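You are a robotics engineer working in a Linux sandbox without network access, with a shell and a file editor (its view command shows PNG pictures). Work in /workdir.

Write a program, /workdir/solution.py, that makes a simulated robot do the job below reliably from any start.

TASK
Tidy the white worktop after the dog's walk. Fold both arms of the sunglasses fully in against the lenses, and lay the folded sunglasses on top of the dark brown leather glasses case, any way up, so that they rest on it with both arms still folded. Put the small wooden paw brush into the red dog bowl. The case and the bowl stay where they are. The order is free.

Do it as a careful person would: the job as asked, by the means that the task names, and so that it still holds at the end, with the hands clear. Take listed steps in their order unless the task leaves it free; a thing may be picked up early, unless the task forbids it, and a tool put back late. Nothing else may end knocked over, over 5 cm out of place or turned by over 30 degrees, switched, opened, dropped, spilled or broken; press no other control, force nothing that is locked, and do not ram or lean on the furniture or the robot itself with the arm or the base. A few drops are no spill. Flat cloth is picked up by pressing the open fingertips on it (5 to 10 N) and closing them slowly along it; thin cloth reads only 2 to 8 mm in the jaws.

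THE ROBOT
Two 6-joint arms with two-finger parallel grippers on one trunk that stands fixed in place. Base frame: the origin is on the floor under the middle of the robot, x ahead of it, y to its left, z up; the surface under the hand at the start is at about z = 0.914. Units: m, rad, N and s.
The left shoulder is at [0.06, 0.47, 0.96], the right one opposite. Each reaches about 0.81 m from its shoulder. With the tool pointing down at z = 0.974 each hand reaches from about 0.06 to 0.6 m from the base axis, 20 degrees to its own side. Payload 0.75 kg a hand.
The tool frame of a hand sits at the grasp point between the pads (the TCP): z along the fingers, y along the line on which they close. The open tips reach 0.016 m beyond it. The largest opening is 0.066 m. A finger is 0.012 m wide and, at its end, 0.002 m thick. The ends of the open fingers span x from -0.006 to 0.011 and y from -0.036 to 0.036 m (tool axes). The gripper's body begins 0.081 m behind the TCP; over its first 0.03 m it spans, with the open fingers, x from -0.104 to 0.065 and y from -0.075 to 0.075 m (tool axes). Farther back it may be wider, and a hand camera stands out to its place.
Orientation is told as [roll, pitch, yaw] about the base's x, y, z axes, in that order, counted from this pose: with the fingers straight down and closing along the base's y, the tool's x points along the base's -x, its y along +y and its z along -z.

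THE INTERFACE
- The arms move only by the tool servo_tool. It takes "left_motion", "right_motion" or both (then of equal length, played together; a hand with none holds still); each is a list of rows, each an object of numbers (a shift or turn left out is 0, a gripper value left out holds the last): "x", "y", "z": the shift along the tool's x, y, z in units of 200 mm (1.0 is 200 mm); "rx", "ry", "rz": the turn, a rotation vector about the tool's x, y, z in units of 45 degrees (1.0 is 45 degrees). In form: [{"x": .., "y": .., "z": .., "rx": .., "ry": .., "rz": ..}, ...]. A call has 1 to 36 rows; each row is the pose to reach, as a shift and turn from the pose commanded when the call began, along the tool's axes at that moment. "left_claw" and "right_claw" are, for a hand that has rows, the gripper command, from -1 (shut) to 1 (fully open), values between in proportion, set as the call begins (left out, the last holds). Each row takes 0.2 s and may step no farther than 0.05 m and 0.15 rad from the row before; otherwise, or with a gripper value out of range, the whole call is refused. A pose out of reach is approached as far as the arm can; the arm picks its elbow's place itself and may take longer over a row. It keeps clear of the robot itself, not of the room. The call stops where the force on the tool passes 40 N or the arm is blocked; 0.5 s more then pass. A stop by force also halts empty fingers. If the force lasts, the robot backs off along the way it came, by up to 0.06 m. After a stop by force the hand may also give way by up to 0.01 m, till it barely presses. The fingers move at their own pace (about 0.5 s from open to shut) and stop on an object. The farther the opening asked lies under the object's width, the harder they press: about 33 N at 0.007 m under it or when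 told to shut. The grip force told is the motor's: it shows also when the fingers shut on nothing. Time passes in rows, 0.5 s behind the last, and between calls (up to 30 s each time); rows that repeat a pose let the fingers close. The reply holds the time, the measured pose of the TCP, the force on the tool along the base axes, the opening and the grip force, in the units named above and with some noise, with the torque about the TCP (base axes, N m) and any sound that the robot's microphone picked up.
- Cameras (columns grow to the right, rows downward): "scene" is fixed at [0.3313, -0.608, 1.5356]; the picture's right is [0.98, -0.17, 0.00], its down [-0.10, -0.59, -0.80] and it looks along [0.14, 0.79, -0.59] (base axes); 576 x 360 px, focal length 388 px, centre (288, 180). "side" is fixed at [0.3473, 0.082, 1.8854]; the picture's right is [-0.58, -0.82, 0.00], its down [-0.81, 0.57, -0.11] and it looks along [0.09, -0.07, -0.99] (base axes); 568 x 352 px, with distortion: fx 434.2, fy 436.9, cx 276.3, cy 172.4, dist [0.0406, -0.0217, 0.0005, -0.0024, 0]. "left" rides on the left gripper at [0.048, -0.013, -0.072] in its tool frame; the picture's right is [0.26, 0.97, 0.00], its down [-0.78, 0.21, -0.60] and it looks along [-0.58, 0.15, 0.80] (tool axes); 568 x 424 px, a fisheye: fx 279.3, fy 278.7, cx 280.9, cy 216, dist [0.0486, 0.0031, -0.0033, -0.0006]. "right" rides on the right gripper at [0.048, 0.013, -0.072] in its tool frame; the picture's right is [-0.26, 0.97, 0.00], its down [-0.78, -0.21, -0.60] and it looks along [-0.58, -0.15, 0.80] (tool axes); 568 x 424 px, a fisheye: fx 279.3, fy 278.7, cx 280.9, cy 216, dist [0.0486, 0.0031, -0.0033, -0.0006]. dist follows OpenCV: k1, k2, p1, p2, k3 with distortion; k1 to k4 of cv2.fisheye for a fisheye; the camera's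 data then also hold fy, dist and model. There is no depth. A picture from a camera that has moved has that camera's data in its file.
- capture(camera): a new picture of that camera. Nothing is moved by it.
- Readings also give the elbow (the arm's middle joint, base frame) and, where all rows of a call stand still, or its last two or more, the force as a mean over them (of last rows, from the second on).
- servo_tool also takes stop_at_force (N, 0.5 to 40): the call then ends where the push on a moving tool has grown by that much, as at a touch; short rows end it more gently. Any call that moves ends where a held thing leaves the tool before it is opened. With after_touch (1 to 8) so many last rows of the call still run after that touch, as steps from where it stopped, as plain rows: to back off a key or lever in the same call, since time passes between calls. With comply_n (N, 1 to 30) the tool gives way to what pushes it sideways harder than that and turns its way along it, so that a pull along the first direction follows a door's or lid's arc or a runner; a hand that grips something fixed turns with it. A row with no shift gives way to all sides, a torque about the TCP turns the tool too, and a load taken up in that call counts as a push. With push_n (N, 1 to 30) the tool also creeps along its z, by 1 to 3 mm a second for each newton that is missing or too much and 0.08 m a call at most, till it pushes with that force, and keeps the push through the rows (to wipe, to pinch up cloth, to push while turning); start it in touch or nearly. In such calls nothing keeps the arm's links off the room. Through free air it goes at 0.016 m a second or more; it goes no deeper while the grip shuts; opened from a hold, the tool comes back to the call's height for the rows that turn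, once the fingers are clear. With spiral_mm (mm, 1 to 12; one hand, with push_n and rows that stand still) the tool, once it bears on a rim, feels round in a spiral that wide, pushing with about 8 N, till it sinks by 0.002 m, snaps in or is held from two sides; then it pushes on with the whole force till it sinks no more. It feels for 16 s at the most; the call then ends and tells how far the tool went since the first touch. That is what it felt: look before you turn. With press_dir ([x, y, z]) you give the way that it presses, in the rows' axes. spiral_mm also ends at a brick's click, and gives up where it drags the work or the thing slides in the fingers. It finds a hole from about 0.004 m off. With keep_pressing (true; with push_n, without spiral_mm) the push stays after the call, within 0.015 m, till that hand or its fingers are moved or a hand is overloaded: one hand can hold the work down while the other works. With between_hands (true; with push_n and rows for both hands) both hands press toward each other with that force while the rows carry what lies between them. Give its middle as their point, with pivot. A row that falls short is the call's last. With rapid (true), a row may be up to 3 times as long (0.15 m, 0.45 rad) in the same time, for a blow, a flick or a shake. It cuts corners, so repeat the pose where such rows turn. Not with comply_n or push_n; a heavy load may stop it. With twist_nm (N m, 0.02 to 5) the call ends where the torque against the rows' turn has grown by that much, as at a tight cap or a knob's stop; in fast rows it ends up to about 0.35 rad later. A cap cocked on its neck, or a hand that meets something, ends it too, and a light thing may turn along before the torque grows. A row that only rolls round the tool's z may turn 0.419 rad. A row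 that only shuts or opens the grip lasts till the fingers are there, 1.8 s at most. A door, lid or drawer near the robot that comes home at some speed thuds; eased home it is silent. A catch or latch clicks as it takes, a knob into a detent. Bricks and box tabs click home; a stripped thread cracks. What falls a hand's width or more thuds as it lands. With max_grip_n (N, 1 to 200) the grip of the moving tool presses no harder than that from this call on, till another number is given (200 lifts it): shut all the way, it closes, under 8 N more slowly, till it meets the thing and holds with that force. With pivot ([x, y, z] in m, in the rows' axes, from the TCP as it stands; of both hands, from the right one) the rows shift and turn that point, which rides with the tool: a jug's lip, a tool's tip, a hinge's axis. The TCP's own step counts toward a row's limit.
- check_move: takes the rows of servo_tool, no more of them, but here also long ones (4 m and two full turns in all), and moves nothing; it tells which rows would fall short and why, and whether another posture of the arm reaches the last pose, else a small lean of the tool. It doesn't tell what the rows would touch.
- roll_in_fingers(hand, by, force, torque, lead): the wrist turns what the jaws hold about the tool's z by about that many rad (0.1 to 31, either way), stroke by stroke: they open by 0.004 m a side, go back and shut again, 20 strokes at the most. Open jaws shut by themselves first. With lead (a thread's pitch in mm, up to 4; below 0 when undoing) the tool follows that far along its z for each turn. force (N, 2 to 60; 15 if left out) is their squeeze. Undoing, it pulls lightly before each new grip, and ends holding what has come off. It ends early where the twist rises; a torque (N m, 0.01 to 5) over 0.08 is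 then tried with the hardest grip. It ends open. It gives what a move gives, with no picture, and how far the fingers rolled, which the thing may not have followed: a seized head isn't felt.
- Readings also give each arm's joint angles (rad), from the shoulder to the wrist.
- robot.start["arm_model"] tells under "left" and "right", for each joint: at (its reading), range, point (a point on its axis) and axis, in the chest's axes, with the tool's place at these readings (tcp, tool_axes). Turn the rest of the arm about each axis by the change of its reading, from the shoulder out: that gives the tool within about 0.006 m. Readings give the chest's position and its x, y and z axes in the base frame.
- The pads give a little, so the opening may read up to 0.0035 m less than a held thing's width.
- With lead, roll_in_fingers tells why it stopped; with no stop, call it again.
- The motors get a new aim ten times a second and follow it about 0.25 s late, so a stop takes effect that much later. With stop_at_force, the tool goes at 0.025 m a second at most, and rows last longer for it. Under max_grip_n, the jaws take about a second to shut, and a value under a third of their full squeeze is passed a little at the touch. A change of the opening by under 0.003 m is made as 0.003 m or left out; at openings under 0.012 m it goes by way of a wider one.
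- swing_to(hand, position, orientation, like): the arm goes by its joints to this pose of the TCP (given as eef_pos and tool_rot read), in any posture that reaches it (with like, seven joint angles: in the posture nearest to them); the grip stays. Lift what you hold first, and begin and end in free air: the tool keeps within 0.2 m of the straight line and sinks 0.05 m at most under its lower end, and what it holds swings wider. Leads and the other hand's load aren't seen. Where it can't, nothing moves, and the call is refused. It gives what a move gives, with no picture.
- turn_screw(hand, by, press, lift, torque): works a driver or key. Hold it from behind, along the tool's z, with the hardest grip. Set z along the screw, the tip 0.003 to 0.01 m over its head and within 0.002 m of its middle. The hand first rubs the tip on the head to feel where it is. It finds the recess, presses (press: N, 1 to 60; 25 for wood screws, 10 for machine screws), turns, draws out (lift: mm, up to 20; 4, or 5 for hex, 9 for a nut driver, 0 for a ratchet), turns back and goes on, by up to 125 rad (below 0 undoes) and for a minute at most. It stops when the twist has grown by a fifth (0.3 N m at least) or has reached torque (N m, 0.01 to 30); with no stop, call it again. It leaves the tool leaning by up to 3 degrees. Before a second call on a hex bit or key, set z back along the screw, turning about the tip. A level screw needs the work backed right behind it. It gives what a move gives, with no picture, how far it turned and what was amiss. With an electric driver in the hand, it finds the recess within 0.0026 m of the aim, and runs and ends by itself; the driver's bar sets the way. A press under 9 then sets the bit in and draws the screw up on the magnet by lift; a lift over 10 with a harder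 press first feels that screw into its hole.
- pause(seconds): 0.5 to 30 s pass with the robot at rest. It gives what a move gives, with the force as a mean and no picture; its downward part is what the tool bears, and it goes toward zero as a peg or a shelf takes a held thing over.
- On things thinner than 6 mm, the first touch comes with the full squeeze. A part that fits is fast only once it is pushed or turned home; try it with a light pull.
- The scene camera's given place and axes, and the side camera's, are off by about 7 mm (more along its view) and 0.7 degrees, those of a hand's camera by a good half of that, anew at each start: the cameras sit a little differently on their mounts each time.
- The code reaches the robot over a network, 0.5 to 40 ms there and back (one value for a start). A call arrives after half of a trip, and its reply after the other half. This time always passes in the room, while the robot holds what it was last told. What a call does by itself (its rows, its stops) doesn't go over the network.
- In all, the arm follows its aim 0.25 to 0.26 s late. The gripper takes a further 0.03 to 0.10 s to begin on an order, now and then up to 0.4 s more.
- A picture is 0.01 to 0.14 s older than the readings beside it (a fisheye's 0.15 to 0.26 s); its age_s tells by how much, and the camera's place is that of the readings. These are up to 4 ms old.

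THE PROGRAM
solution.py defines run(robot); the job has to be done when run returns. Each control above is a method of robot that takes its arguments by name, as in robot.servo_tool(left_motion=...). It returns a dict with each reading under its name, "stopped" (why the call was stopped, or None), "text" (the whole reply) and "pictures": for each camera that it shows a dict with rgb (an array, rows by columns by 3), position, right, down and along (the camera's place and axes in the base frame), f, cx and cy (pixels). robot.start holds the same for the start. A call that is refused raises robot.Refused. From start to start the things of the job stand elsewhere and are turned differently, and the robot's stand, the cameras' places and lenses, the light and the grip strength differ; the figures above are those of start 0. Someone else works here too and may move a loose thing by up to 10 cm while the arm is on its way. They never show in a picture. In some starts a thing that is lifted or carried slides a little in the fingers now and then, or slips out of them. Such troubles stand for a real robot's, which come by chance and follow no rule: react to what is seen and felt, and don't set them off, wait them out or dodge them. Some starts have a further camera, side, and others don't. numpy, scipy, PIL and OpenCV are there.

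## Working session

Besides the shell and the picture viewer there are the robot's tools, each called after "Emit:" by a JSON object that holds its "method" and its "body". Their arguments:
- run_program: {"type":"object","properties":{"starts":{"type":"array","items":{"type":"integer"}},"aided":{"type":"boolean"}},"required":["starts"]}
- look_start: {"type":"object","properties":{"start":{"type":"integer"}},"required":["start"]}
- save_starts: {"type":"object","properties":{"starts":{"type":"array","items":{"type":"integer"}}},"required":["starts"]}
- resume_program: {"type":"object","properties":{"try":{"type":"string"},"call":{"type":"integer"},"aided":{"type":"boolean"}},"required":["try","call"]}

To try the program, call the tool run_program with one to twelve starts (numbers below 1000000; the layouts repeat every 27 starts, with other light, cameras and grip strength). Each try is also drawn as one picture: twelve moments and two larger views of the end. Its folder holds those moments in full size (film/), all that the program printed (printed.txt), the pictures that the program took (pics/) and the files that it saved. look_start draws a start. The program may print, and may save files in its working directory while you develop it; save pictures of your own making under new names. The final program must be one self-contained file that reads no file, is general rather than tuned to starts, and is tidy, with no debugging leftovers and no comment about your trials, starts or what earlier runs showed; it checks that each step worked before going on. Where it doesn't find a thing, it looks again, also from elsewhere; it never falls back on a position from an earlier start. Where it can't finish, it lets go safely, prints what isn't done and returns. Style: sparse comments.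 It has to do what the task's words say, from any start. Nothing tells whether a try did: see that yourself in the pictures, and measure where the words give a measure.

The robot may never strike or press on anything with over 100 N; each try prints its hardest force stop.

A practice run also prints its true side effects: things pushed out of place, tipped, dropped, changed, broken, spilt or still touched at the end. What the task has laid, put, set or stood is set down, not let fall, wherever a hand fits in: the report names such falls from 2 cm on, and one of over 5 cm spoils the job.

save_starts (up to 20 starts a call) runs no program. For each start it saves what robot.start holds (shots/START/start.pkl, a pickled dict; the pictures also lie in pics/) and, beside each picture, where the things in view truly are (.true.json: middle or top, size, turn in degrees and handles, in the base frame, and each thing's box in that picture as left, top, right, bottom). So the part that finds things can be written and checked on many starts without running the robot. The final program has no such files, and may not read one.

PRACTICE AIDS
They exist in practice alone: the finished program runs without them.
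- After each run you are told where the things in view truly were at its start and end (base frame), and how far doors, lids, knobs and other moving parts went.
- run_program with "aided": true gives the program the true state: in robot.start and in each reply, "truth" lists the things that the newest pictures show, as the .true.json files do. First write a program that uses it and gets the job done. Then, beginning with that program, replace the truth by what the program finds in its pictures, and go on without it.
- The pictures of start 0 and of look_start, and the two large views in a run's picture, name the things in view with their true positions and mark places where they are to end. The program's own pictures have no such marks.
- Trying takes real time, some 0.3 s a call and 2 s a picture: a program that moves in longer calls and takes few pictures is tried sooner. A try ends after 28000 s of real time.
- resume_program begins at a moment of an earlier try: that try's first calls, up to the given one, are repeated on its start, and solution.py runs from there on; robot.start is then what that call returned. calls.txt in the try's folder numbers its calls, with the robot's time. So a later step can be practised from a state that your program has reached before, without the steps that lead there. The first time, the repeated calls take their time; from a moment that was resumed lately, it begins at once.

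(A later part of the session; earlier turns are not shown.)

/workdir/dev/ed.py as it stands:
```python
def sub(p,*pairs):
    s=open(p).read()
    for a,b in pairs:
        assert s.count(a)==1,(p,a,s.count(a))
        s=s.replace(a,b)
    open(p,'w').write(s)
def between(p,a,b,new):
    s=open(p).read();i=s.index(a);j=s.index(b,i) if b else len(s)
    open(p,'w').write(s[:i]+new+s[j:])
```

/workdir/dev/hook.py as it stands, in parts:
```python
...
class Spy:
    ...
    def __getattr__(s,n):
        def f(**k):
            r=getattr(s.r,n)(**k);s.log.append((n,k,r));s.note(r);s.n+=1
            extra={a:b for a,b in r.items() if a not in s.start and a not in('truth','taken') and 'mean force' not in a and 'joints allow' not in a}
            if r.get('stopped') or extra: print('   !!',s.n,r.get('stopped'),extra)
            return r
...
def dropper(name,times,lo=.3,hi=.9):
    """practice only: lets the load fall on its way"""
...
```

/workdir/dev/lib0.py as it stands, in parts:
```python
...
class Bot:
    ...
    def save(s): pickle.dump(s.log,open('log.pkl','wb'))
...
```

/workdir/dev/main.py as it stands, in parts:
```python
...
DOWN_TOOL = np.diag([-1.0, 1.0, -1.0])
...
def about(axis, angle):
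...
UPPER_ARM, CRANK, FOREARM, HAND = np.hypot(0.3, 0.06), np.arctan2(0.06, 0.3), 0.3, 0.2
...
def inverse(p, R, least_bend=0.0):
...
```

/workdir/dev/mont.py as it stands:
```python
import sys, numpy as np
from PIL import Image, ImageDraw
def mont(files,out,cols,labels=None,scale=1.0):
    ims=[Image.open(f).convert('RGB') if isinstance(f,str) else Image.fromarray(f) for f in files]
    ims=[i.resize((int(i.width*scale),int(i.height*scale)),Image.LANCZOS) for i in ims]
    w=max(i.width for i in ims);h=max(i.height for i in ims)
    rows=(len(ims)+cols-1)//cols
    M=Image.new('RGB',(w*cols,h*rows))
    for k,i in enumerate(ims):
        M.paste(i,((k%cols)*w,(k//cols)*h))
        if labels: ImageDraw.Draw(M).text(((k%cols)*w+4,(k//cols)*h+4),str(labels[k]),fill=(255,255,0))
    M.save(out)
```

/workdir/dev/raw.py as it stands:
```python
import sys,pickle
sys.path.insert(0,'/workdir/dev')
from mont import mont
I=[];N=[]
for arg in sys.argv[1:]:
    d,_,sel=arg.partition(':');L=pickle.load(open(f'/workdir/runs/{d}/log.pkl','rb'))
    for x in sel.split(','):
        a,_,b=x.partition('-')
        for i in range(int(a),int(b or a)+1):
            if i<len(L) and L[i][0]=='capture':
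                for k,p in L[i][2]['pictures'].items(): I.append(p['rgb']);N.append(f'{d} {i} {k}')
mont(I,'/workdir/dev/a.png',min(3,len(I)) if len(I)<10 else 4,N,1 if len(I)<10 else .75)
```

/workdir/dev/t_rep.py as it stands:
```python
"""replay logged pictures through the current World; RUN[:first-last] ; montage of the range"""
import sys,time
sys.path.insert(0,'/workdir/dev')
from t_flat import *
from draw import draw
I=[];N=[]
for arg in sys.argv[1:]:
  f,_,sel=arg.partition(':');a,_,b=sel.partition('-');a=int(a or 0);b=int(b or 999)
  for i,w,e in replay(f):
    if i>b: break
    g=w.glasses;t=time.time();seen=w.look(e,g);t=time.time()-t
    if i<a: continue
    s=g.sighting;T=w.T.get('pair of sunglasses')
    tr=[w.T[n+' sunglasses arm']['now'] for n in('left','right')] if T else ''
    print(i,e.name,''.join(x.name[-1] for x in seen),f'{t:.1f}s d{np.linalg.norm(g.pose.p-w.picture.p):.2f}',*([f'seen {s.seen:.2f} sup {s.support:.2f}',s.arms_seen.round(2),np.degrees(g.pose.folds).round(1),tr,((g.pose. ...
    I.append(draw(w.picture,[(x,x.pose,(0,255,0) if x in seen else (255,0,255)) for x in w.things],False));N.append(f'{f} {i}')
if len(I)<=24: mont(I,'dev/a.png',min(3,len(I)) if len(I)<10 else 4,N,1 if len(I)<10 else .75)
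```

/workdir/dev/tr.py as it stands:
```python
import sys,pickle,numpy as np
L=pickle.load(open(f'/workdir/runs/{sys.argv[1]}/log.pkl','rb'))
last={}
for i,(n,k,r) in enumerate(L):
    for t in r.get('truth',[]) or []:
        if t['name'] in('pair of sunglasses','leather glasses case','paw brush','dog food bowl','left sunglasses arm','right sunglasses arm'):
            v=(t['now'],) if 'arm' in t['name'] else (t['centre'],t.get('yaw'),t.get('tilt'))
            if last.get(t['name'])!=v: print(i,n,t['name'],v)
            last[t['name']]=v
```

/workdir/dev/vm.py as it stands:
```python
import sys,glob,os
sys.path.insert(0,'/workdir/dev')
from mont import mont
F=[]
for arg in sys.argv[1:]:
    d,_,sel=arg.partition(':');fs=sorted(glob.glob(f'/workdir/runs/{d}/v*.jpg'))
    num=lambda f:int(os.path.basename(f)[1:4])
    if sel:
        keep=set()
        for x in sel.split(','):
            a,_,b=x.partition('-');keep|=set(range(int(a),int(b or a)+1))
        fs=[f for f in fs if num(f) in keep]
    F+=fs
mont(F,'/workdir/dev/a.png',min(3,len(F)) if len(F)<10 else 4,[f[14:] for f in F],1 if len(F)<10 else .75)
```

Emit:
{"method": "run_program", "body": {"starts": [1,7,11,14,19,24], "aided": true}}

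```text
start 1: the program ran to its end; ended at 285 s after 164 calls; force stops 1, the hardest at 40 N; side effects: none; picture: runs/014_start1/film.png
truly, at the start (base frame, m): left sunglasses arm middle [0.447, -0.011, 0.997], turned to 0.0 degrees (shut 0.0, open 87.0); right sunglasses arm middle [0.458, -0.151, 0.997], turned to 0.0 degrees (shut 0.0, open 87.0); pair of sunglasses middle [0.45, -0.081, 0.917], turned -86.0 degrees; leather glasses case middle [0.328, 0.056, 0.93], turned -166.0 degrees; paw brush middle [0.517, -0.032, 0.931], turned 93.0 degrees; dog food bowl middle [0.432, 0.255, 0.941], turned -105.0 degrees; jar clasp middle [0.67, 0.131, 1.08], turned to 0.0 degrees (shut 0.0, open 75.0); snap hook middle [0.625, 0.107, 0.931], turned -118.0 degrees; treat jar lid middle [0.697, 0.161, 1.131], turned to -0.0 degrees (shut 0.0, open 150.0); dog biscuit middle [0.678, 0.164, 1.021], turned -35.0 degrees; dog biscuit middle [0.672, 0.175, 0.998], turned 87.0 degrees; dog biscuit middle [0.675, 0.203, 0.991], turned -125.0 degrees
truly, at the end (base frame, m): left sunglasses arm middle [0.352, 0.05, 0.958], turned to 87.0 degrees (shut 0.0, open 87.0); right sunglasses arm middle [0.352, 0.05, 0.965], turned to 81.8 degrees (shut 0.0, open 87.0); pair of sunglasses middle [0.352, 0.051, 0.95], turned -175.0 degrees; leather glasses case middle [0.328, 0.057, 0.93], turned -165.0 degrees; paw brush middle [0.433, 0.257, 0.941], turned 135.0 degrees; dog food bowl middle [0.432, 0.255, 0.941], turned -105.0 degrees; right drawer middle [0.566, -0.475, 0.741], slid to 0.0 (shut 0.0, open 0.42)
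truly, parts that move: left sunglasses arm turns from 0 (shut) to 87 (open) degrees: 0 at the start, 0 to 87 on the way, 87 at the end; right sunglasses arm turns from 0 (shut) to 87 (open) degrees: 0 at the start, 0 to 81.8 on the way, 81.8 at the end; jar clasp turns from 0 (shut) to 75 (open) degrees: 0 at the start, 0 to 0 on the way, 0 at the end; treat jar lid turns from 0 (shut) to 150 (open) degrees: -0 at the start, -0 to -0 on the way, -0 at the end; right drawer slides from 0 (shut) to 420 (open) mm: 0 at the start, 0 to 0 on the way, 0 at the end; left drawer slides from 0 (shut) to 420 (open) mm: 0 at the start, 0 to 0 on the way, 0 at the end; crate bolt slides from 0 (shut) to 43 (open) mm: 0 at the start, 0 to 0 on the way, 0 at the end
t at 40 N'}
Setback: DROP 13/33 [0.432, -0.03, 0.917] -114.0 89 [0.92, -0.4, -0.02] l87.0 r81.8 
   !! 108 None {'stops so far': '1, the hardest at 40 N'}
   !! 109 None {'stops so far': '1, the hardest at 40 N'}
   !! 110 None {'stops so far': '1, the hardest at 40 N'}
   !! 112 None {'stops so far': '1, the hardest at 40 N'}
   !! 114 None {'stops so far': '1, the hardest at 40 N'}
   !! 116 None {'stops so far': '1, the hardest at 40 N'}
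   !! 118 None {'stops so far': '1, the hardest at 40 N'}
   !! 120 None {'stops so far': '1, the hardest at 40 N'}
   !! 121 None {'stops so far': '1, the hardest at 40 N'}
   !! 123 None {'stops so far': '1, the hardest at 40 N'}
   !! 124 None {'stops so far': '1, the hardest at 40 N'}
   !! 126 None {'stops so far': '1, the hardest at 40 N'}
   !! 127 None {'stops so far': '1, the hardest at 40 N'}
   !! 128 None {'stops so far': '1, the hardest at 40 N'}
Setback: DROP 11/22 [0.399, 0.004, 0.917] -156.0 89 [0.41, -0.91, -0.02] l87.0 r81.8 
   !! 129 None {'stops so far': '1, the hardest at 40 N'}
   !! 130 None {'stops so far': '1, the hardest at 40 N'}
   !! 131 None {'stops so far': '1, the hardest at 40 N'}
   !! 133 None {'stops so far': '1, the hardest at 40 N'}
   !! 134 None {'stops so far': '1, the hardest at 40 N'}
   !! 136 None {'stops so far': '1, the hardest at 40 N'}
   !! 138 None {'stops so far': '1, the hardest at 40 N'}
   !! 140 None {'stops so far': '1, the hardest at 40 N'}
   !! 142 None {'stops so far': '1, the hardest at 40 N'}
   !! 143 None {'stops so far': '1, the hardest at 40 N'}
   !! 144 None {'stops so far': '1, the hardest at 40 N'}
   !! 145 None {'stops so far': '1, the hardest at 40 N'}
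   !! 146 None {'stops so far': '1, the hardest at 40 N'}
   !! 148 None {'stops so far': '1, the hardest at 40 N'}
   !! 149 None {'stops so far': '1, the hardest at 40 N'}
   !! 151 None {'stops so far': '1, the hardest at 40 N'}
   !! 152 None {'stops so far': '1, the hardest at 40 N'}
   !! 153 None {'stops so far': '1, the hardest at 40 N'}
Setback: DROP 10/15 [0.352, 0.051, 0.95] -175.0 88 [0.09, -1.0, -0.03] l87.0 r81.8 
   !! 154 None {'stops so far': '1, the hardest at 40 N'}
   !! 155 None {'stops so far': '1, the hardest at 40 N'}
   !! 156 None {'stops so far': '1, the hardest at 40 N'}
   !! 158 None {'stops so far': '1, the hardest at 40 N'}
   !! 160 None {'stops so far': '1, the hardest at 40 N'}
   !! 162 None {'stops so far': '1, the hardest at 40 N'}
calls 164 sim 284.9 real 327

start 7: the program ran to its end; ended at 214 s after 116 calls; force stops 0; side effects: none; picture: runs/014_start7/film.png
truly, at the start (base frame, m): left sunglasses arm middle [0.447, 0.063, 0.997], turned to 0.0 degrees (shut 0.0, open 87.0); right sunglasses arm middle [0.439, -0.078, 0.997], turned to 0.0 degrees (shut 0.0, open 87.0); pair of sunglasses middle [0.441, -0.007, 0.917], turned -93.0 degrees; leather glasses case middle [0.381, 0.196, 0.93], turned -99.0 degrees; paw brush middle [0.541, 0.121, 0.931], turned -96.0 degrees; dog food bowl middle [0.548, 0.297, 0.941], turned -93.0 degrees; jar clasp middle [0.687, 0.175, 1.08], turned to 0.0 degrees (shut 0.0, open 75.0); treat jar lid middle [0.717, 0.2, 1.131], turned to -0.0 degrees (shut 0.0, open 150.0); snap hook middle [0.639, 0.156, 0.931], turned -125.0 degrees; brass post box middle [0.704, -0.615, 1.093], turned -146.0 degrees; dog biscuit middle [0.699, 0.206, 1.021], turned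 -42.0 degrees; dog biscuit middle [0.695, 0.218, 0.998], turned 79.0 degrees
truly, at the end (base frame, m): left sunglasses arm middle [0.382, 0.196, 0.958], turned to 87.0 degrees (shut 0.0, open 87.0); right sunglasses arm middle [0.383, 0.195, 0.965], turned to 81.8 degrees (shut 0.0, open 87.0); pair of sunglasses middle [0.382, 0.196, 0.95], turned -101.0 degrees; leather glasses case middle [0.382, 0.196, 0.93], turned -98.0 degrees; paw brush middle [0.547, 0.296, 0.941], turned -59.0 degrees; dog food bowl middle [0.548, 0.297, 0.941], turned -93.0 degrees; right drawer middle [0.504, -0.412, 0.741], slid to 0.0 (shut 0.0, open 0.42)
truly, parts that move: left sunglasses arm turns from 0 (shut) to 87 (open) degrees: 0 at the start, 0 to 87 on the way, 87 at the end; right sunglasses arm turns from 0 (shut) to 87 (open) degrees: 0 at the start, 0 to 81.8 on the way, 81.8 at the end; jar clasp turns from 0 (shut) to 75 (open) degrees: 0 at the start, 0 to 0 on the way, 0 at the end; treat jar lid turns from 0 (shut) to 150 (open) degrees: -0 at the start, -0 to -0 on the way, -0 at the end; right drawer slides from 0 (shut) to 420 (open) mm: 0 at the start, 0 to 0 on the way, 0 at the end; left drawer slides from 0 (shut) to 420 (open) mm: 0 at the start, 0 to 0 on the way, 0 at the end
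Setback: DROP 7/23 [0.454, 0.041, 0.917] -88.0 89 [1.0, 0.04, -0.02] l87.0 r81.8 
Setback: DROP 15/20 [0.382, 0.196, 0.95] -101.0 88 [0.98, -0.2, -0.03] l87.0 r81.8 
Setback: no hand can get there
calls 116 sim 213.4 real 244

start 11: the program ran to its end; ended at 485 s after 254 calls; force stops 0; side effects: none; picture: runs/014_start11/film.png
truly, at the start (base frame, m): left sunglasses arm middle [0.431, 0.087, 0.997], turned to 0.0 degrees (shut 0.0, open 87.0); right sunglasses arm middle [0.434, -0.054, 0.997], turned to 0.0 degrees (shut 0.0, open 87.0); pair of sunglasses middle [0.43, 0.016, 0.917], turned -89.0 degrees; leather glasses case middle [0.332, 0.163, 0.93], turned 16.0 degrees; paw brush middle [0.491, 0.144, 0.931], turned -31.0 degrees; dog food bowl middle [0.405, 0.361, 0.941], turned 118.0 degrees; jar clasp middle [0.661, 0.217, 1.08], turned to 0.0 degrees (shut 0.0, open 75.0); snap hook middle [0.614, 0.195, 0.931], turned -121.0 degrees; treat jar lid middle [0.689, 0.245, 1.131], turned to -0.0 degrees (shut 0.0, open 150.0); dog biscuit middle [0.671, 0.249, 1.021], turned -38.0 degrees; dog biscuit middle [0.665, 0.261, 0.998], turned 83.0 degrees; dog biscuit middle [0.67, 0.288, 0.991], turned -128.0 degrees; dotted dog lead middle [0.639, 0.079, 0.93], its own corners [[0.599, 0.156, 0.915], [0.644, 0.033, 0.915], [0.643, 0.033, 0.945], [0.6, 0.156, 0.945]], 19% lying open; dog biscuit middle [0.661, 0.281, 0.959], turned -107.0 degrees; dog biscuit middle [0.678, 0.262, 0.979], turned 162.0 degrees; dog biscuit middle [0.673, 0.245, 0.958], turned 67.0 degrees
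truly, at the end (base frame, m): left sunglasses arm middle [0.321, 0.162, 0.956], turned to 87.0 degrees (shut 0.0, open 87.0); right sunglasses arm middle [0.321, 0.164, 0.949], turned to 81.9 degrees (shut 0.0, open 87.0); pair of sunglasses middle [0.323, 0.161, 0.964], turned 12.0 degrees; leather glasses case middle [0.331, 0.163, 0.93], turned 16.0 degrees; paw brush middle [0.412, 0.365, 0.941], turned -30.0 degrees; dog food bowl middle [0.412, 0.365, 0.941], turned 119.0 degrees; right drawer middle [0.525, -0.383, 0.741], slid to 0.0 (shut 0.0, open 0.42)
truly, parts that move: left sunglasses arm turns from 0 (shut) to 87 (open) degrees: 0 at the start, 0 to 87 on the way, 87 at the end; right sunglasses arm turns from 0 (shut) to 87 (open) degrees: 0 at the start, 0 to 82.4 on the way, 81.9 at the end; jar clasp turns from 0 (shut) to 75 (open) degrees: 0 at the start, 0 to 0 on the way, 0 at the end; treat jar lid turns from 0 (shut) to 150 (open) degrees: -0 at the start, -0 to -0 on the way, -0 at the end; right drawer slides from 0 (shut) to 420 (open) mm: 0 at the start, 0 to 0 on the way, 0 at the end; crate bolt slides from 0 (shut) to 43 (open) mm: 0 at the start, 0 to 0 on the way, 0 at the end; left drawer slides from 0 (shut) to 420 (open) mm: 0 at the start, 0 to 0 on the way, 0 at the end
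Setback: DROP 12/34 [0.41, 0.055, 0.917] -55.0 89 [0.82, 0.57, -0.02] l87.0 r81.8 
Setback: DROP 12/26 [0.383, 0.09, 0.917] 16.0 89 [-0.28, 0.96, -0.02] l87.0 r81.0 
Setback: DROP 7/14 [0.396, 0.035, 0.932] 36.0 83 [0.57, -0.81, -0.13] l87.0 r81.8 
Setback: DROP 5/19 [0.394, 0.05, 0.932] 41.0 83 [0.63, -0.77, -0.13] l87.0 r81.9 
calls 254 sim 485.2 real 605

start 14: the program ran to its end; ended at 287 s after 163 calls; force stops 0; side effects: none; picture: runs/014_start14/film.png
truly, at the start (base frame, m): left sunglasses arm middle [0.512, -0.051, 0.997], turned to 0.0 degrees (shut 0.0, open 87.0); right sunglasses arm middle [0.519, -0.192, 0.997], turned to 0.0 degrees (shut 0.0, open 87.0); pair of sunglasses middle [0.513, -0.121, 0.917], turned -87.0 degrees; leather glasses case middle [0.395, 0.077, 0.93], turned -5.0 degrees; paw brush middle [0.581, 0.012, 0.931], turned 101.0 degrees; dog food bowl middle [0.486, 0.259, 0.941], turned 10.0 degrees
truly, at the end (base frame, m): left sunglasses arm middle [0.513, -0.122, 0.925], turned to 87.0 degrees (shut 0.0, open 87.0); right sunglasses arm middle [0.513, -0.123, 0.932], turned to 81.8 degrees (shut 0.0, open 87.0); pair of sunglasses middle [0.512, -0.122, 0.917], turned -87.0 degrees; leather glasses case middle [0.395, 0.077, 0.93], turned -5.0 degrees; paw brush middle [0.495, 0.255, 0.941], turned 149.0 degrees; dog food bowl middle [0.486, 0.259, 0.941], turned 10.0 degrees
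truly, parts that move: left sunglasses arm turns from 0 (shut) to 87 (open) degrees: 0 at the start, 0 to 87 on the way, 87 at the end; right sunglasses arm turns from 0 (shut) to 87 (open) degrees: 0 at the start, 0 to 81.9 on the way, 81.8 at the end; left drawer slides from 0 (shut) to 420 (open) mm: 0 at the start, 0 to 0 on the way, 0 at the end; jar clasp turns from 0 (shut) to 75 (open) degrees: 0 at the start, 0 to 0 on the way, 0 at the end; crate bolt slides from 0 (shut) to 43 (open) mm: 0 at the start, 0 to 0 on the way, 0 at the end; right drawer slides from 0 (shut) to 420 (open) mm: 0 at the start, 0 to 0 on the way, 0 at the end
Setback: lost sight of the sunglasses
Setback: lost sight of the sunglasses
Setback: lost sight of the sunglasses
Setback: lost sight of the sunglasses
Setback: lost sight of the sunglasses
Setback: lost sight of the sunglasses
Setback: lost sight of the sunglasses
Not done: laying the sunglasses on the case
calls 163 sim 286.8 real 305

start 19: the program ran to its end; ended at 166 s after 90 calls; force stops 0; side effects: none; picture: runs/014_start19/film.png
truly, at the start (base frame, m): left sunglasses arm middle [0.426, -0.148, 0.997], turned to 0.0 degrees (shut 0.0, open 87.0); right sunglasses arm middle [0.437, -0.289, 0.997], turned to 0.0 degrees (shut 0.0, open 87.0); pair of sunglasses middle [0.429, -0.219, 0.917], turned -86.0 degrees; leather glasses case middle [0.336, -0.088, 0.93], turned 178.0 degrees; paw brush middle [0.477, -0.058, 0.931], turned -86.0 degrees; dog food bowl middle [0.424, 0.153, 0.941], turned -65.0 degrees; velvet hanger middle [0.659, 0.452, 1.25], turned -176.0 degrees; velvet hanger middle [0.649, 0.577, 1.25], turned -176.0 degrees; dotted dog lead middle [0.634, -0.145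, 0.93], its own corners [[0.591, -0.07, 0.915], [0.641, -0.19, 0.915], [0.641, -0.19, 0.945], [0.591, -0.07, 0.945]], 19% lying open; lead loop clamp middle [0.644, -0.19, 0.931], turned 68.0 degrees; jar clasp middle [0.649, -0.006, 1.08], turned to 0.0 degrees (shut 0.0, open 75.0); snap hook middle [0.603, -0.03, 0.931], turned -118.0 degrees
truly, at the end (base frame, m): left sunglasses arm middle [0.344, -0.087, 0.958], turned to 87.0 degrees (shut 0.0, open 87.0); right sunglasses arm middle [0.344, -0.087, 0.965], turned to 81.8 degrees (shut 0.0, open 87.0); pair of sunglasses middle [0.344, -0.086, 0.95], turned 176.0 degrees; leather glasses case middle [0.336, -0.089, 0.93], turned 178.0 degrees; paw brush middle [0.429, 0.148, 0.941], turned -58.0 degrees; dog food bowl middle [0.424, 0.153, 0.941], turned -65.0 degrees; crate bolt middle [0.288, -0.36, 0.641], slid to 0.0 (shut 0.0, open 0.043); velvet hanger middle [0.658, 0.452, 1.25], turned -176.0 degrees; right drawer middle [0.546, -0.612, 0.741], slid to 0.0 (shut 0.0, open 0.42)
truly, parts that move: left sunglasses arm turns from 0 (shut) to 87 (open) degrees: 0 at the start, 0 to 87 on the way, 87 at the end; right sunglasses arm turns from 0 (shut) to 87 (open) degrees: 0 at the start, 0 to 81.9 on the way, 81.8 at the end; jar clasp turns from 0 (shut) to 75 (open) degrees: 0 at the start, 0 to 0 on the way, 0 at the end; crate bolt slides from 0 (shut) to 43 (open) mm: 0 at the start, 0 to 0 on the way, 0 at the end; right drawer slides from 0 (shut) to 420 (open) mm: 0 at the start, 0 to 0 on the way, 0 at the end; left drawer slides from 0 (shut) to 420 (open) mm: 0 at the start, 0 to 0 on the way, 0 at the end
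Setback: DROP 29/33 [0.344, -0.086, 0.95] 176.0 89 [-0.07, -1.0, -0.02] l87.0 r81.8 
calls 90 sim 165.9 real 194

start 24: the program ran to its end; ended at 279 s after 165 calls; force stops 0; side effects: none; picture: runs/014_start24/film.png
truly, at the start (base frame, m): left sunglasses arm middle [0.412, 0.083, 0.997], turned to 0.0 degrees (shut 0.0, open 87.0); right sunglasses arm middle [0.416, -0.058, 0.997], turned to 0.0 degrees (shut 0.0, open 87.0); pair of sunglasses middle [0.412, 0.013, 0.917], turned -89.0 degrees; leather glasses case middle [0.262, 0.155, 0.93], turned 90.0 degrees; paw brush middle [0.487, 0.175, 0.931], turned 1.0 degrees; dog food bowl middle [0.435, 0.385, 0.941], turned 75.0 degrees; jar clasp middle [0.642, 0.214, 1.08], turned to 0.0 degrees (shut 0.0, open 75.0); snap hook middle [0.595, 0.192, 0.931], turned -121.0 degrees; treat jar lid middle [0.67, 0.242, 1.131], turned to -0.0 degrees (shut 0.0, open 150.0); dog biscuit middle [0.652, 0.246, 1.021], turned -38.0 degrees; dog biscuit middle [0.646, 0.258, 0.998], turned 84.0 degrees; dog biscuit middle [0.651, 0.285, 0.991], turned -127.0 degrees; dog biscuit middle [0.642, 0.278, 0.959], turned -107.0 degrees; dog biscuit middle [0.659, 0.259, 0.979], turned 163.0 degrees; dog biscuit middle [0.654, 0.242, 0.958], turned 67.0 degrees; dotted dog lead middle [0.621, 0.076, 0.93], its own corners [[0.581, 0.153, 0.915], [0.625, 0.03, 0.915], [0.625, 0.03, 0.945], [0.581, 0.153, 0.945]], 19% lying open
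truly, at the end (base frame, m): left sunglasses arm middle [0.255, 0.141, 0.958], turned to 87.0 degrees (shut 0.0, open 87.0); right sunglasses arm middle [0.255, 0.141, 0.965], turned to 81.8 degrees (shut 0.0, open 87.0); pair of sunglasses middle [0.256, 0.141, 0.95], turned 85.0 degrees; leather glasses case middle [0.258, 0.155, 0.93], turned 88.0 degrees; paw brush middle [0.435, 0.384, 0.941], turned 0.0 degrees; dog food bowl middle [0.435, 0.385, 0.941], turned 75.0 degrees; right drawer middle [0.509, -0.386, 0.741], slid to 0.0 (shut 0.0, open 0.42); dog biscuit middle [0.653, 0.31, 0.951], turned -30.0 degrees; dog biscuit middle [0.642, 0.278, 0.959], turned -107.0 degrees; dog biscuit middle [0.651, 0.285, 0.991], turned -127.0 degrees; dog biscuit middle [0.643, 0.275, 0.937], turned -81.0 degrees; dog biscuit middle [0.667, 0.331, 0.942], turned 23.0 degrees; dog biscuit middle [0.646, 0.258, 0.998], turned 84.0 degrees
truly, parts that move: left sunglasses arm turns from 0 (shut) to 87 (open) degrees: 0 at the start, 0 to 87 on the way, 87 at the end; right sunglasses arm turns from 0 (shut) to 87 (open) degrees: 0 at the start, 0 to 81.9 on the way, 81.8 at the end; jar clasp turns from 0 (shut) to 75 (open) degrees: 0 at the start, 0 to 0 on the way, 0 at the end; treat jar lid turns from 0 (shut) to 150 (open) degrees: -0 at the start, -0 to -0 on the way, -0 at the end; crate bolt slides from 0 (shut) to 43 (open) mm: 0 at the start, 0 to 0 on the way, 0 at the end; left drawer slides from 0 (shut) to 420 (open) mm: 0 at the start, 0 to 0 on the way, 0 at the end; right drawer slides from 0 (shut) to 420 (open) mm: 0 at the start, 0 to 0 on the way, 0 at the end
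Setback: DROP 15/23 [0.36, 0.123, 0.917] -140.0 89 [0.64, -0.77, -0.02] l87.0 r81.8 
Setback: DROP 13/42 [0.321, 0.124, 0.938] -175.0 88 [0.07, -1.0, -0.03] l87.0 r81.1 
Setback: DROP 12/28 [0.335, 0.156, 0.917] 82.0 89 [-0.99, 0.14, -0.02] l87.0 r81.8 
Setback: DROP 9/13 [0.256, 0.141, 0.95] 85.0 89 [-1.0, 0.09, -0.02] l87.0 r81.8 
calls 165 sim 278.7 real 334
```

```bash
cd /workdir && sed -i "s/a not in('truth','taken')/a not in('truth','taken','stops so far') and 'stopped' not in a/" dev/hook.py
grep -n -B7 -A5 -m1 "40 N\|Setback" runs/014_start1/full.txt | cut -c1-190; python dev/tr.py 014_start11 | grep -v "arm\|pair" | sed -n 4,14p; sed -n '/PICK left paw/,/TRANSFER sung/p' runs/014_start11/full.txt | grep -v look | cut -c1-150;  grep -B8 -m1 "lost sight" runs/014_start14/full.txt | cut -c1-170
```

```text
43-  39 settle [ 0.3  0.1 -0.9] [7.9, -6.7, 8.0]
44-  40 follow left [514. -26. 945.] lag [ 0.6 -0.1  0.4] t 83.7
45-  41 look left | sungl [447 -78 914] y5 t1 f[87. 82.] [0. 0.] | paw b [514 -28 914] y93 t0 | missed []
46-  42 grip (0.0,) 0.0348 32.8
47-  43 follow left [514. -26. 962.] lag [-0.7  0.5 -1.2] t 87.3
48-  44 look left | paw b [516 -29 929] y112 t2 | sungl [447 -78 914] y5 t1 f[87. 82.] [0. 0.] | missed []
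49-44 PUT left  dog bowl
50:   !! 45 stopped in row 3 (left hand): the force on the tool passed its limit at 40 N (the readings are from after the stop); the commanded pose is now the measured one {'stops so far': '
51-Setback: the left arm stopped: stopped in row 3 (left hand): the force on the tool passed its limit at 40 N (the readings are from after the stop); the commanded pose is now the measured 
52-45 RECOVER
53-   !! 46 None {'stops so far': '1, the hardest at 40 N'}
54-   !! 47 None {'stops so far': '1, the hardest at 40 N'}
55-  47 grip (0.0,) 0.0348 33.0
41 servo_tool paw brush ([0.49, 0.144, 0.95], -30.0, 0)
43 servo_tool paw brush ([0.405, 0.366, 1.008], -30.0, 1)
45 servo_tool paw brush ([0.405, 0.364, 0.948], -29.0, 2)
46 servo_tool paw brush ([0.405, 0.363, 0.949], -29.0, 2)
47 servo_tool paw brush ([0.405, 0.362, 0.95], -29.0, 2)
49 servo_tool paw brush ([0.406, 0.361, 0.941], -31.0, 0)
189 servo_tool paw brush ([0.411, 0.363, 0.941], -29.0, 0)
189 servo_tool dog food bowl ([0.411, 0.363, 0.941], 119.0, 0)
204 servo_tool paw brush ([0.412, 0.364, 0.941], -30.0, 0)
204 servo_tool dog food bowl ([0.412, 0.365, 0.941], 119.0, 0)
206 capture paw brush ([0.412, 0.365, 0.941], -30.0, 0)
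32 PICK left paw brush 
  33 follow left [ 494.  147. 1005.] lag [-0.9  0.4  0.5] t 70.6
  35 follow left [495. 147. 983.] lag [0.4 0.1 1.5] t 72.6
  37 follow left [495. 146. 970.] lag [ 0.  -0.3  0.9] t 74.2
  37 settle [ 0.  -0.3  0.9] [20.5, -15.6, 4.0]
  38 follow left [495. 147. 943.] lag [-0.3  0.1 -1.1] t 76.5
  40 grip (0.0,) 0.0352 22.0
  41 follow left [494. 148. 962.] lag [-0.6  0.6  0.8] t 79.8
42 PUT left  dog bowl
  43 follow left [ 409.  369. 1020.] lag [ 0.7  3.  -1.5] t 85.1
  45 follow left [409. 367. 961.] lag [-0.5  1.8 -2.7] t 88.3
  47 settle [-0.8  0.3 -0.5] [-12.5, 4.5, -4.2]
  49 follow left [409. 364. 954.] lag [ 0.3 -0.2 -0.3] t 91.7
  50 grip (0.052,) 0.0522 0.1
  51 follow left [408. 365. 991.] lag [-0.6  0.2  2.6] t 95.7
  52 follow left [ 380.  377. 1021.] lag [ 0.6 -0.2  0.8] t 98.2
  53 grip (0.066,) 0.066 0.0
54 TRANSFER sunglasses glasses case
  63 follow right [ 528. -198.  983.] lag [-0.4 -0.1  0.3] t 124.8
  64 look right | sungl [ 509 -125  914] y3 t1 f[87. 82.] [0. 0.] | missed []
  65 follow right [ 521. -182.  954.] lag [ 1.4 -1.8 -0.3] t 127.2
  66 look right | sungl [ 509 -125  914] y3 t1 f[87. 82.] [0. 0.] | missed []
  67 follow right [ 517. -174.  945.] lag [0.5 0.7 0.8] t 128.8
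  67 settle [0.5 0.7 0.8] [30.2, 10.4, 2.4]
  68 follow right [ 513. -167.  933.] lag [-0.2  0.5 -0.3] t 130.5
  69 look right |  | missed []
Setback: lost sight of the sunglasses
```

```bash
cd /workdir && cat > dev/forces.py <<'EOF'
import sys,pickle,numpy as np,glob
for f in sorted(glob.glob(f'/workdir/runs/{sys.argv[1]}/log.pkl')):
    L=pickle.load(open(f,'rb'));o=[]
    for h in('right','left'):
        F=np.array([r[h+'_contact_force'] for n,k,r in L if h+'_motion' in k]).reshape(-1,3)
        if len(F): o.append(f'{h} n{len(F)} pct {np.percentile(np.linalg.norm(F,axis=1),[50,90,100]).round()} mean {F.mean(0).round()}')
    print(f.split('/')[3],*o)
EOF
python dev/forces.py '014*'; python - <<'EOF'
import pickle
L=pickle.load(open('/workdir/runs/014_start1/log.pkl','rb'))
for i in range(40,48):
    r=L[i][2]
    if 'left_eef_pos' in r: print(i,r['time_s'],r['left_eef_pos'],r['left_contact_force'],r['left_joint angles'])
print(L[45][2]['text'][:600])
EOF
grep -m2 "plan" runs/014_start1/full.txt; python dev/tr.py 014_start1 | sed -n 12,22p; awk '$1>=184 && $1<=191' runs/014_start11/full.txt | cut -c1-150; python dev/vm.py 014_start14:64-69 014_start11:186-192 014_start1:41-44
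```

```text
014_start1 right n49 pct [11. 25. 29.] mean [ 0. -1.  0.] left n62 pct [20. 33. 38.] mean [-0.  0. -0.]
014_start11 right n5 pct [12. 19. 24.] mean [ 2. -3.  3.] left n141 pct [15. 26. 35.] mean [ 4. -4.  1.]
014_start14 right n87 pct [24. 33. 36.] mean [2. 2. 0.] left n23 pct [17. 27. 33.] mean [ 0.  1. -1.]
014_start19 right n33 pct [12. 20. 25.] mean [-0. -1. -0.] left n26 pct [15. 29. 31.] mean [ 0.  1. -0.]
014_start24 right n1 pct [12. 12. 12.] mean [ 9. -3.  7.] left n108 pct [16. 28. 34.] mean [ 3. -2.  1.]
014_start7 right n10 pct [18. 26. 30.] mean [4. 5. 2.] left n68 pct [16. 27. 31.] mean [ 2. -1.  0.]
40 83.7 [0.5151, -0.0316, 0.9455] [-26.3, 26.9, -6.2] [0.771, 0.899, 0.0, 0.637, 0.246, 1.058, -0.476]
42 85.3 [0.515, -0.0318, 0.9457] [-26.0, 25.8, 0.7] [0.771, 0.902, 0.0, 0.628, 0.246, 1.063, -0.48]
43 87.3 [0.5143, -0.0313, 0.9625] [-26.5, 26.3, -7.1] [0.771, 0.911, 0.0, 0.555, 0.236, 1.129, -0.461]
45 88.5 [0.5138, -0.0311, 0.9641] [-23.8, 22.5, -7.3] [0.773, 0.897, 0.0, 0.578, 0.234, 1.114, -0.459]
46 89.2 [0.5137, -0.0311, 0.9641] [0.7, -1.6, -2.4] [0.773, 0.897, 0.0, 0.576, 0.236, 1.115, -0.459]
47 90.5 [0.5137, -0.0311, 0.9641] [0.3, -2.3, -2.2] [0.773, 0.897, 0.0, 0.576, 0.236, 1.115, -0.459]
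time_s: 88.5
left_eef_pos: [0.5138, -0.0311, 0.9641]
left_tool_rot: [0.024, -0.597, -1.196]
left_contact_force: [-23.8, 22.5, -7.3]
left_torque: [-0.19, -0.37, 0.11]
left_grip_width: 0.0348
left_grip_force: 32.9
left_joint angles: [0.773, 0.897, 0.0, 0.578, 0.234, 1.114, -0.459]
left_elbow: [0.254, 0.2799, 1.1]
right_eef_pos: [0.25, -0.4805, 1.0284]
right_tool_rot: [-0.073, -0.393, 0.038]
right_contact_force: [0.8, 1.6, -0.9]
right_torque: [-0.06, -0.14, 0.0]
right_grip_width: 0.066
right_grip_force: 0.1
right_joint angles: [0.01, -0.852, 0.0, 2.389, -0.066, 1.211, -0.003]
right_elbow: [-0.125
  plan [inf 1.7] left grasp [ 2.  0. 31.] [[0.18, -0.98, -0.0], [-0.56, -0.1, -0.83]] None
  plan [inf 2.1] left grasp [ 2.  1. 31.] [[0.35, -0.94, -0.0], [-0.53, -0.2, -0.83]] None
23 servo_tool right sunglasses arm (81.8,)
23 servo_tool pair of sunglasses ([0.449, -0.082, 0.917], -85.0, 89)
42 servo_tool paw brush ([0.516, -0.03, 0.932], 114.0, 1)
43 servo_tool paw brush ([0.516, -0.03, 0.949], 114.0, 1)
45 servo_tool paw brush ([0.515, -0.03, 0.95], 114.0, 1)
48 servo_tool paw brush ([0.514, 0.01, 0.955], 119.0, 2)
50 servo_tool paw brush ([0.517, 0.008, 0.945], 117.0, 0)
51 servo_tool paw brush ([0.517, 0.009, 0.943], 117.0, 0)
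52 servo_tool paw brush ([0.517, 0.008, 0.943], 118.0, 0)
54 servo_tool paw brush ([0.518, 0.01, 0.931], 118.0, 0)
73 servo_tool paw brush ([0.519, 0.011, 0.931], 118.0, 0)
  184 follow left [ 310.  150. 1010.] lag [1.1 1.3 0.5] t 340.1
  185 look left | sungl [285 121 989] y-41 t7 f[87. 82.] [0. 0.] | bowl | paw b [452 421 948] y-25 t180 | missed []
  186 look scene | bowl | case | paw b [405 395 948] y148 t180 | missed []
  187 look side | bowl | case | paw b [404 363 914] y150 t0 | missed []
  189 follow left [ 342.  212. 1000.] lag [-2.3  0.1 -1.5] t 350.9
  190 look left | sungl [340 245 972] y-179 t19 f[87. 82.] [0. 0.] | missed []
  191 look scene | bowl | case | missed []
```

View /workdir/dev/a.png

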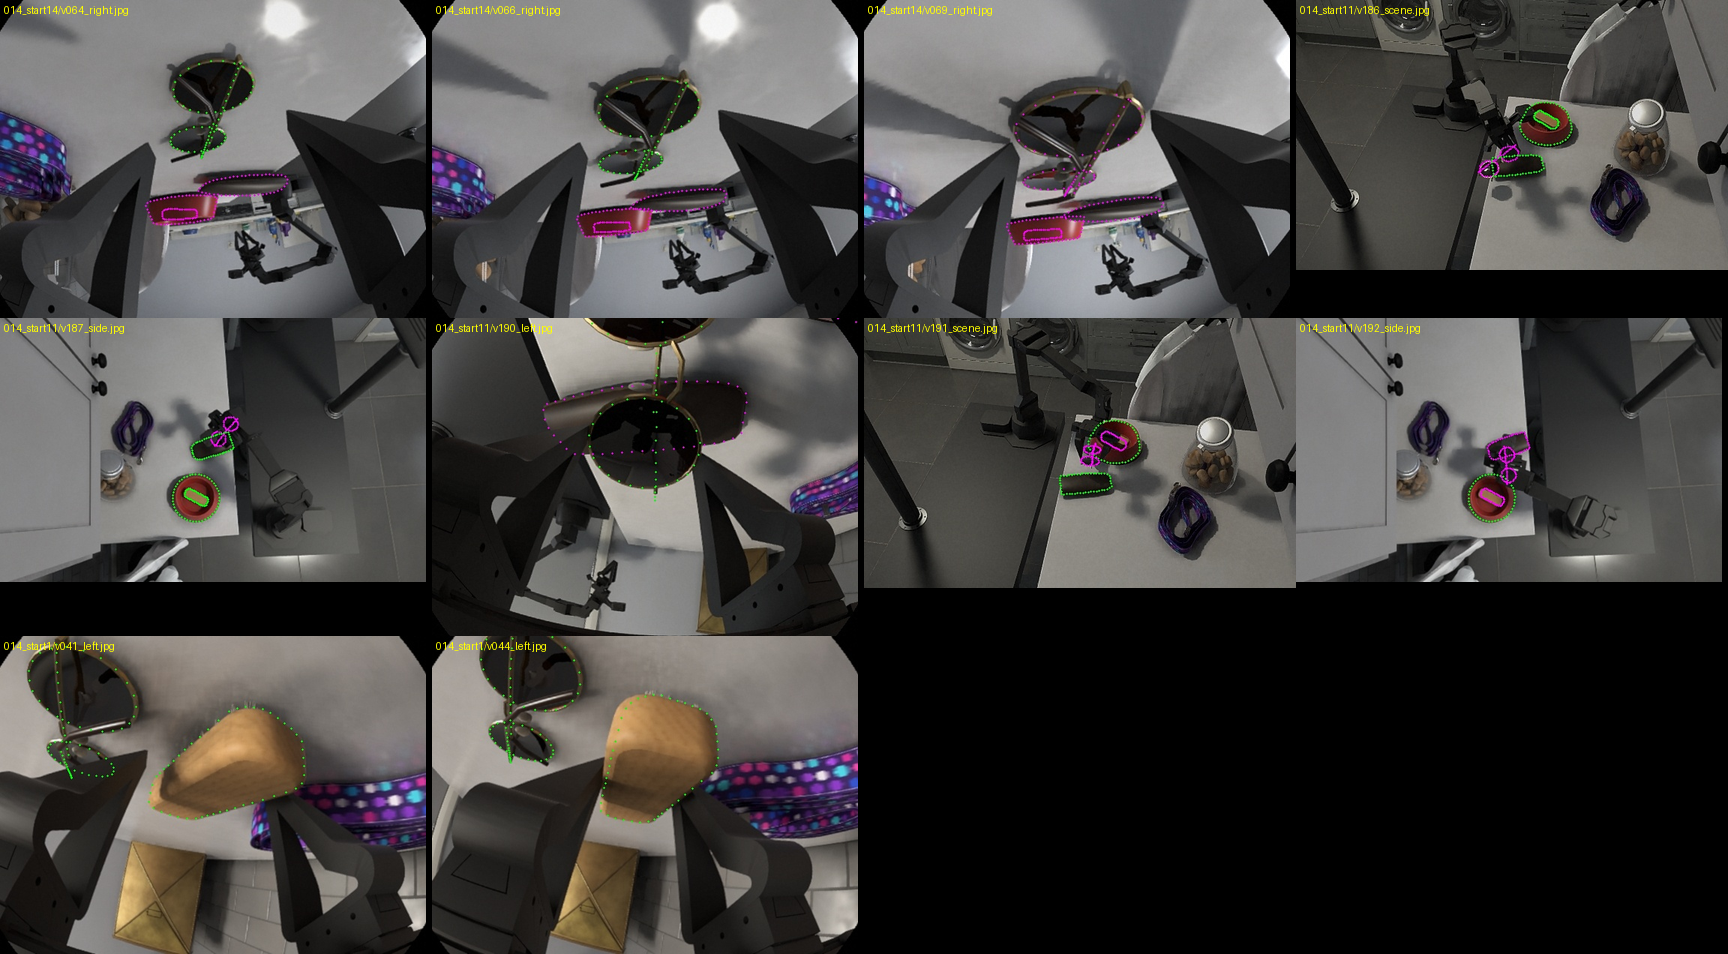

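```bash
cd /workdir && cat dev/plot.py | head -20; cat > dev/phantom.py <<'EOF'
import sys,pickle,glob,os
sys.path.insert(0,'/workdir/dev')
from main import *
D=[]
for j,f in enumerate(sorted(glob.glob('/workdir/runs/01[2-9]*/log.pkl')+glob.glob('/workdir/runs/007*/log.pkl'))):
    L=pickle.load(open(f,'rb'))
    for n,k,r in L:
        for hi,h in enumerate(('right','left')):
            if h+'_motion' in k or (n=='servo_tool' and 'camera' not in k and h in str(k)[:30]):
                q=r[h+'_joint angles'];p=np.array(r[h+'_eef_pos'])-[.06,.47*(2*hi-1),.96]
                R=Rotation.from_euler('xyz',r[h+'_tool_rot']).as_matrix()@DOWN_TOOL;qq=inverse(p,R)
                D.append([j,hi,*qq,*(about(2,-qq[0])@r[h+'_contact_force']),*(about(2,-qq[0])@r[h+'_torque'])])
D=np.array(D);np.save('dev/phantom.npy',D)
b=D[:,4]-CRANK;F=np.linalg.norm(D[:,8:11],axis=1)
for lo in np.r_[np.arange(.2,1.2,.1),1.5,2]:
    m=(b>=lo)&(b<lo+.1)
    if m.any(): print(round(lo,1),'stretch',round(np.sqrt(UPPER_ARM**2+.09+2*UPPER_ARM*.3*np.cos(lo)),3),m.sum(),np.percentile(F[m],[10,50,90,100]).round(),'radial',np.percentile(D[m,8],[0,10,90,100]).round(), 'side',abs(D[m,9]).max().round(),'z',abs(D[m,10]).max().round())
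EOF
python dev/phantom.py
```

```text
import numpy as np, cv2
COL=[(220,0,0),(0,150,0),(0,0,220),(200,140,0),(160,0,160),(0,160,160),(90,90,90)]
def scat(series,title='',w=440,h=300,line=False):
    im=np.full((h,w,3),255,np.uint8)
    X=np.concatenate([s[0] for s in series]);Y=np.concatenate([s[1] for s in series])
    x0,x1,y0,y1=X.min(),X.max()+1e-9,Y.min(),Y.max()+1e-9
    f=lambda x,y:(int(50+(x-x0)/(x1-x0)*(w-60)),int(h-20-(y-y0)/(y1-y0)*(h-40)))
    for t in np.linspace(0,1,5):
        y=y0+t*(y1-y0);x=x0+t*(x1-x0)
        cv2.line(im,f(x0,y),f(x1,y),(225,225,225));cv2.putText(im,'%.3g'%y,(0,f(x0,y)[1]),0,0.35,(0,0,0));cv2.putText(im,'%.3g'%x,(f(x,y0)[0]-20,h-5),0,0.35,(0,0,0))
    if y0<0<y1: cv2.line(im,f(x0,0),f(x1,0),(120,120,120))
    for k,s in enumerate(series):
        P=[f(x,y) for x,y in zip(*s)]
        for p in P: cv2.circle(im,p,1,COL[k%7],-1)
        if line: cv2.polylines(im,[np.array(P)],False,COL[k%7])
    cv2.putText(im,title,(60,12),0,0.45,(0,0,0))
    return imTraceback (most recent call last):
  File "/workdir/dev/phantom.py", line 9, in <module>
    if h+'_motion' in k or (n=='servo_tool' and 'camera' not in k and h in str(k)[:30]):
       ^^^^^^^^^^^^^^^^
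TypeError: argument of type 'NoneType' is not iterable
```

```bash
cd /workdir && sed -i "s/if h+'_motion' in k or .*/if k and h+'_motion' in k:/" dev/phantom.py && python dev/phantom.py
```

```text
0.2 stretch 0.603 2 [26. 29. 32. 32.] radial [-30. -30. -24. -24.] side 1.0 z 11.0
0.3 stretch 0.599 6 [17. 32. 36. 38.] radial [-37. -35. -14.   2.] side 2.0 z 10.0
0.4 stretch 0.594 8 [ 4. 34. 38. 38.] radial [-38. -37.  35.  38.] side 1.0 z 9.0
0.5 stretch 0.587 43 [ 9. 31. 34. 38.] radial [-33. -32.  34.  37.] side 2.0 z 18.0
0.6 stretch 0.579 142 [ 6. 24. 33. 37.] radial [-32. -27.  33.  36.] side 2.0 z 15.0
0.7 stretch 0.569 111 [ 8. 24. 31. 33.] radial [-29. -24.  30.  33.] side 6.0 z 20.0
0.8 stretch 0.558 91 [ 8. 21. 28. 31.] radial [-26. -23.  27.  30.] side 2.0 z 15.0
0.9 stretch 0.546 47 [ 7. 20. 24. 27.] radial [-24. -20.  23.  27.] side 2.0 z 13.0
1.0 stretch 0.532 65 [ 7. 19. 24. 25.] radial [-22. -20.  23.  24.] side 2.0 z 10.0
1.1 stretch 0.517 43 [ 7. 16. 24. 25.] radial [-21. -18.  23.  24.] side 2.0 z 10.0
1.5 stretch 0.443 58 [ 7. 14. 17. 18.] radial [-16. -15.  17.  18.] side 2.0 z 11.0
```

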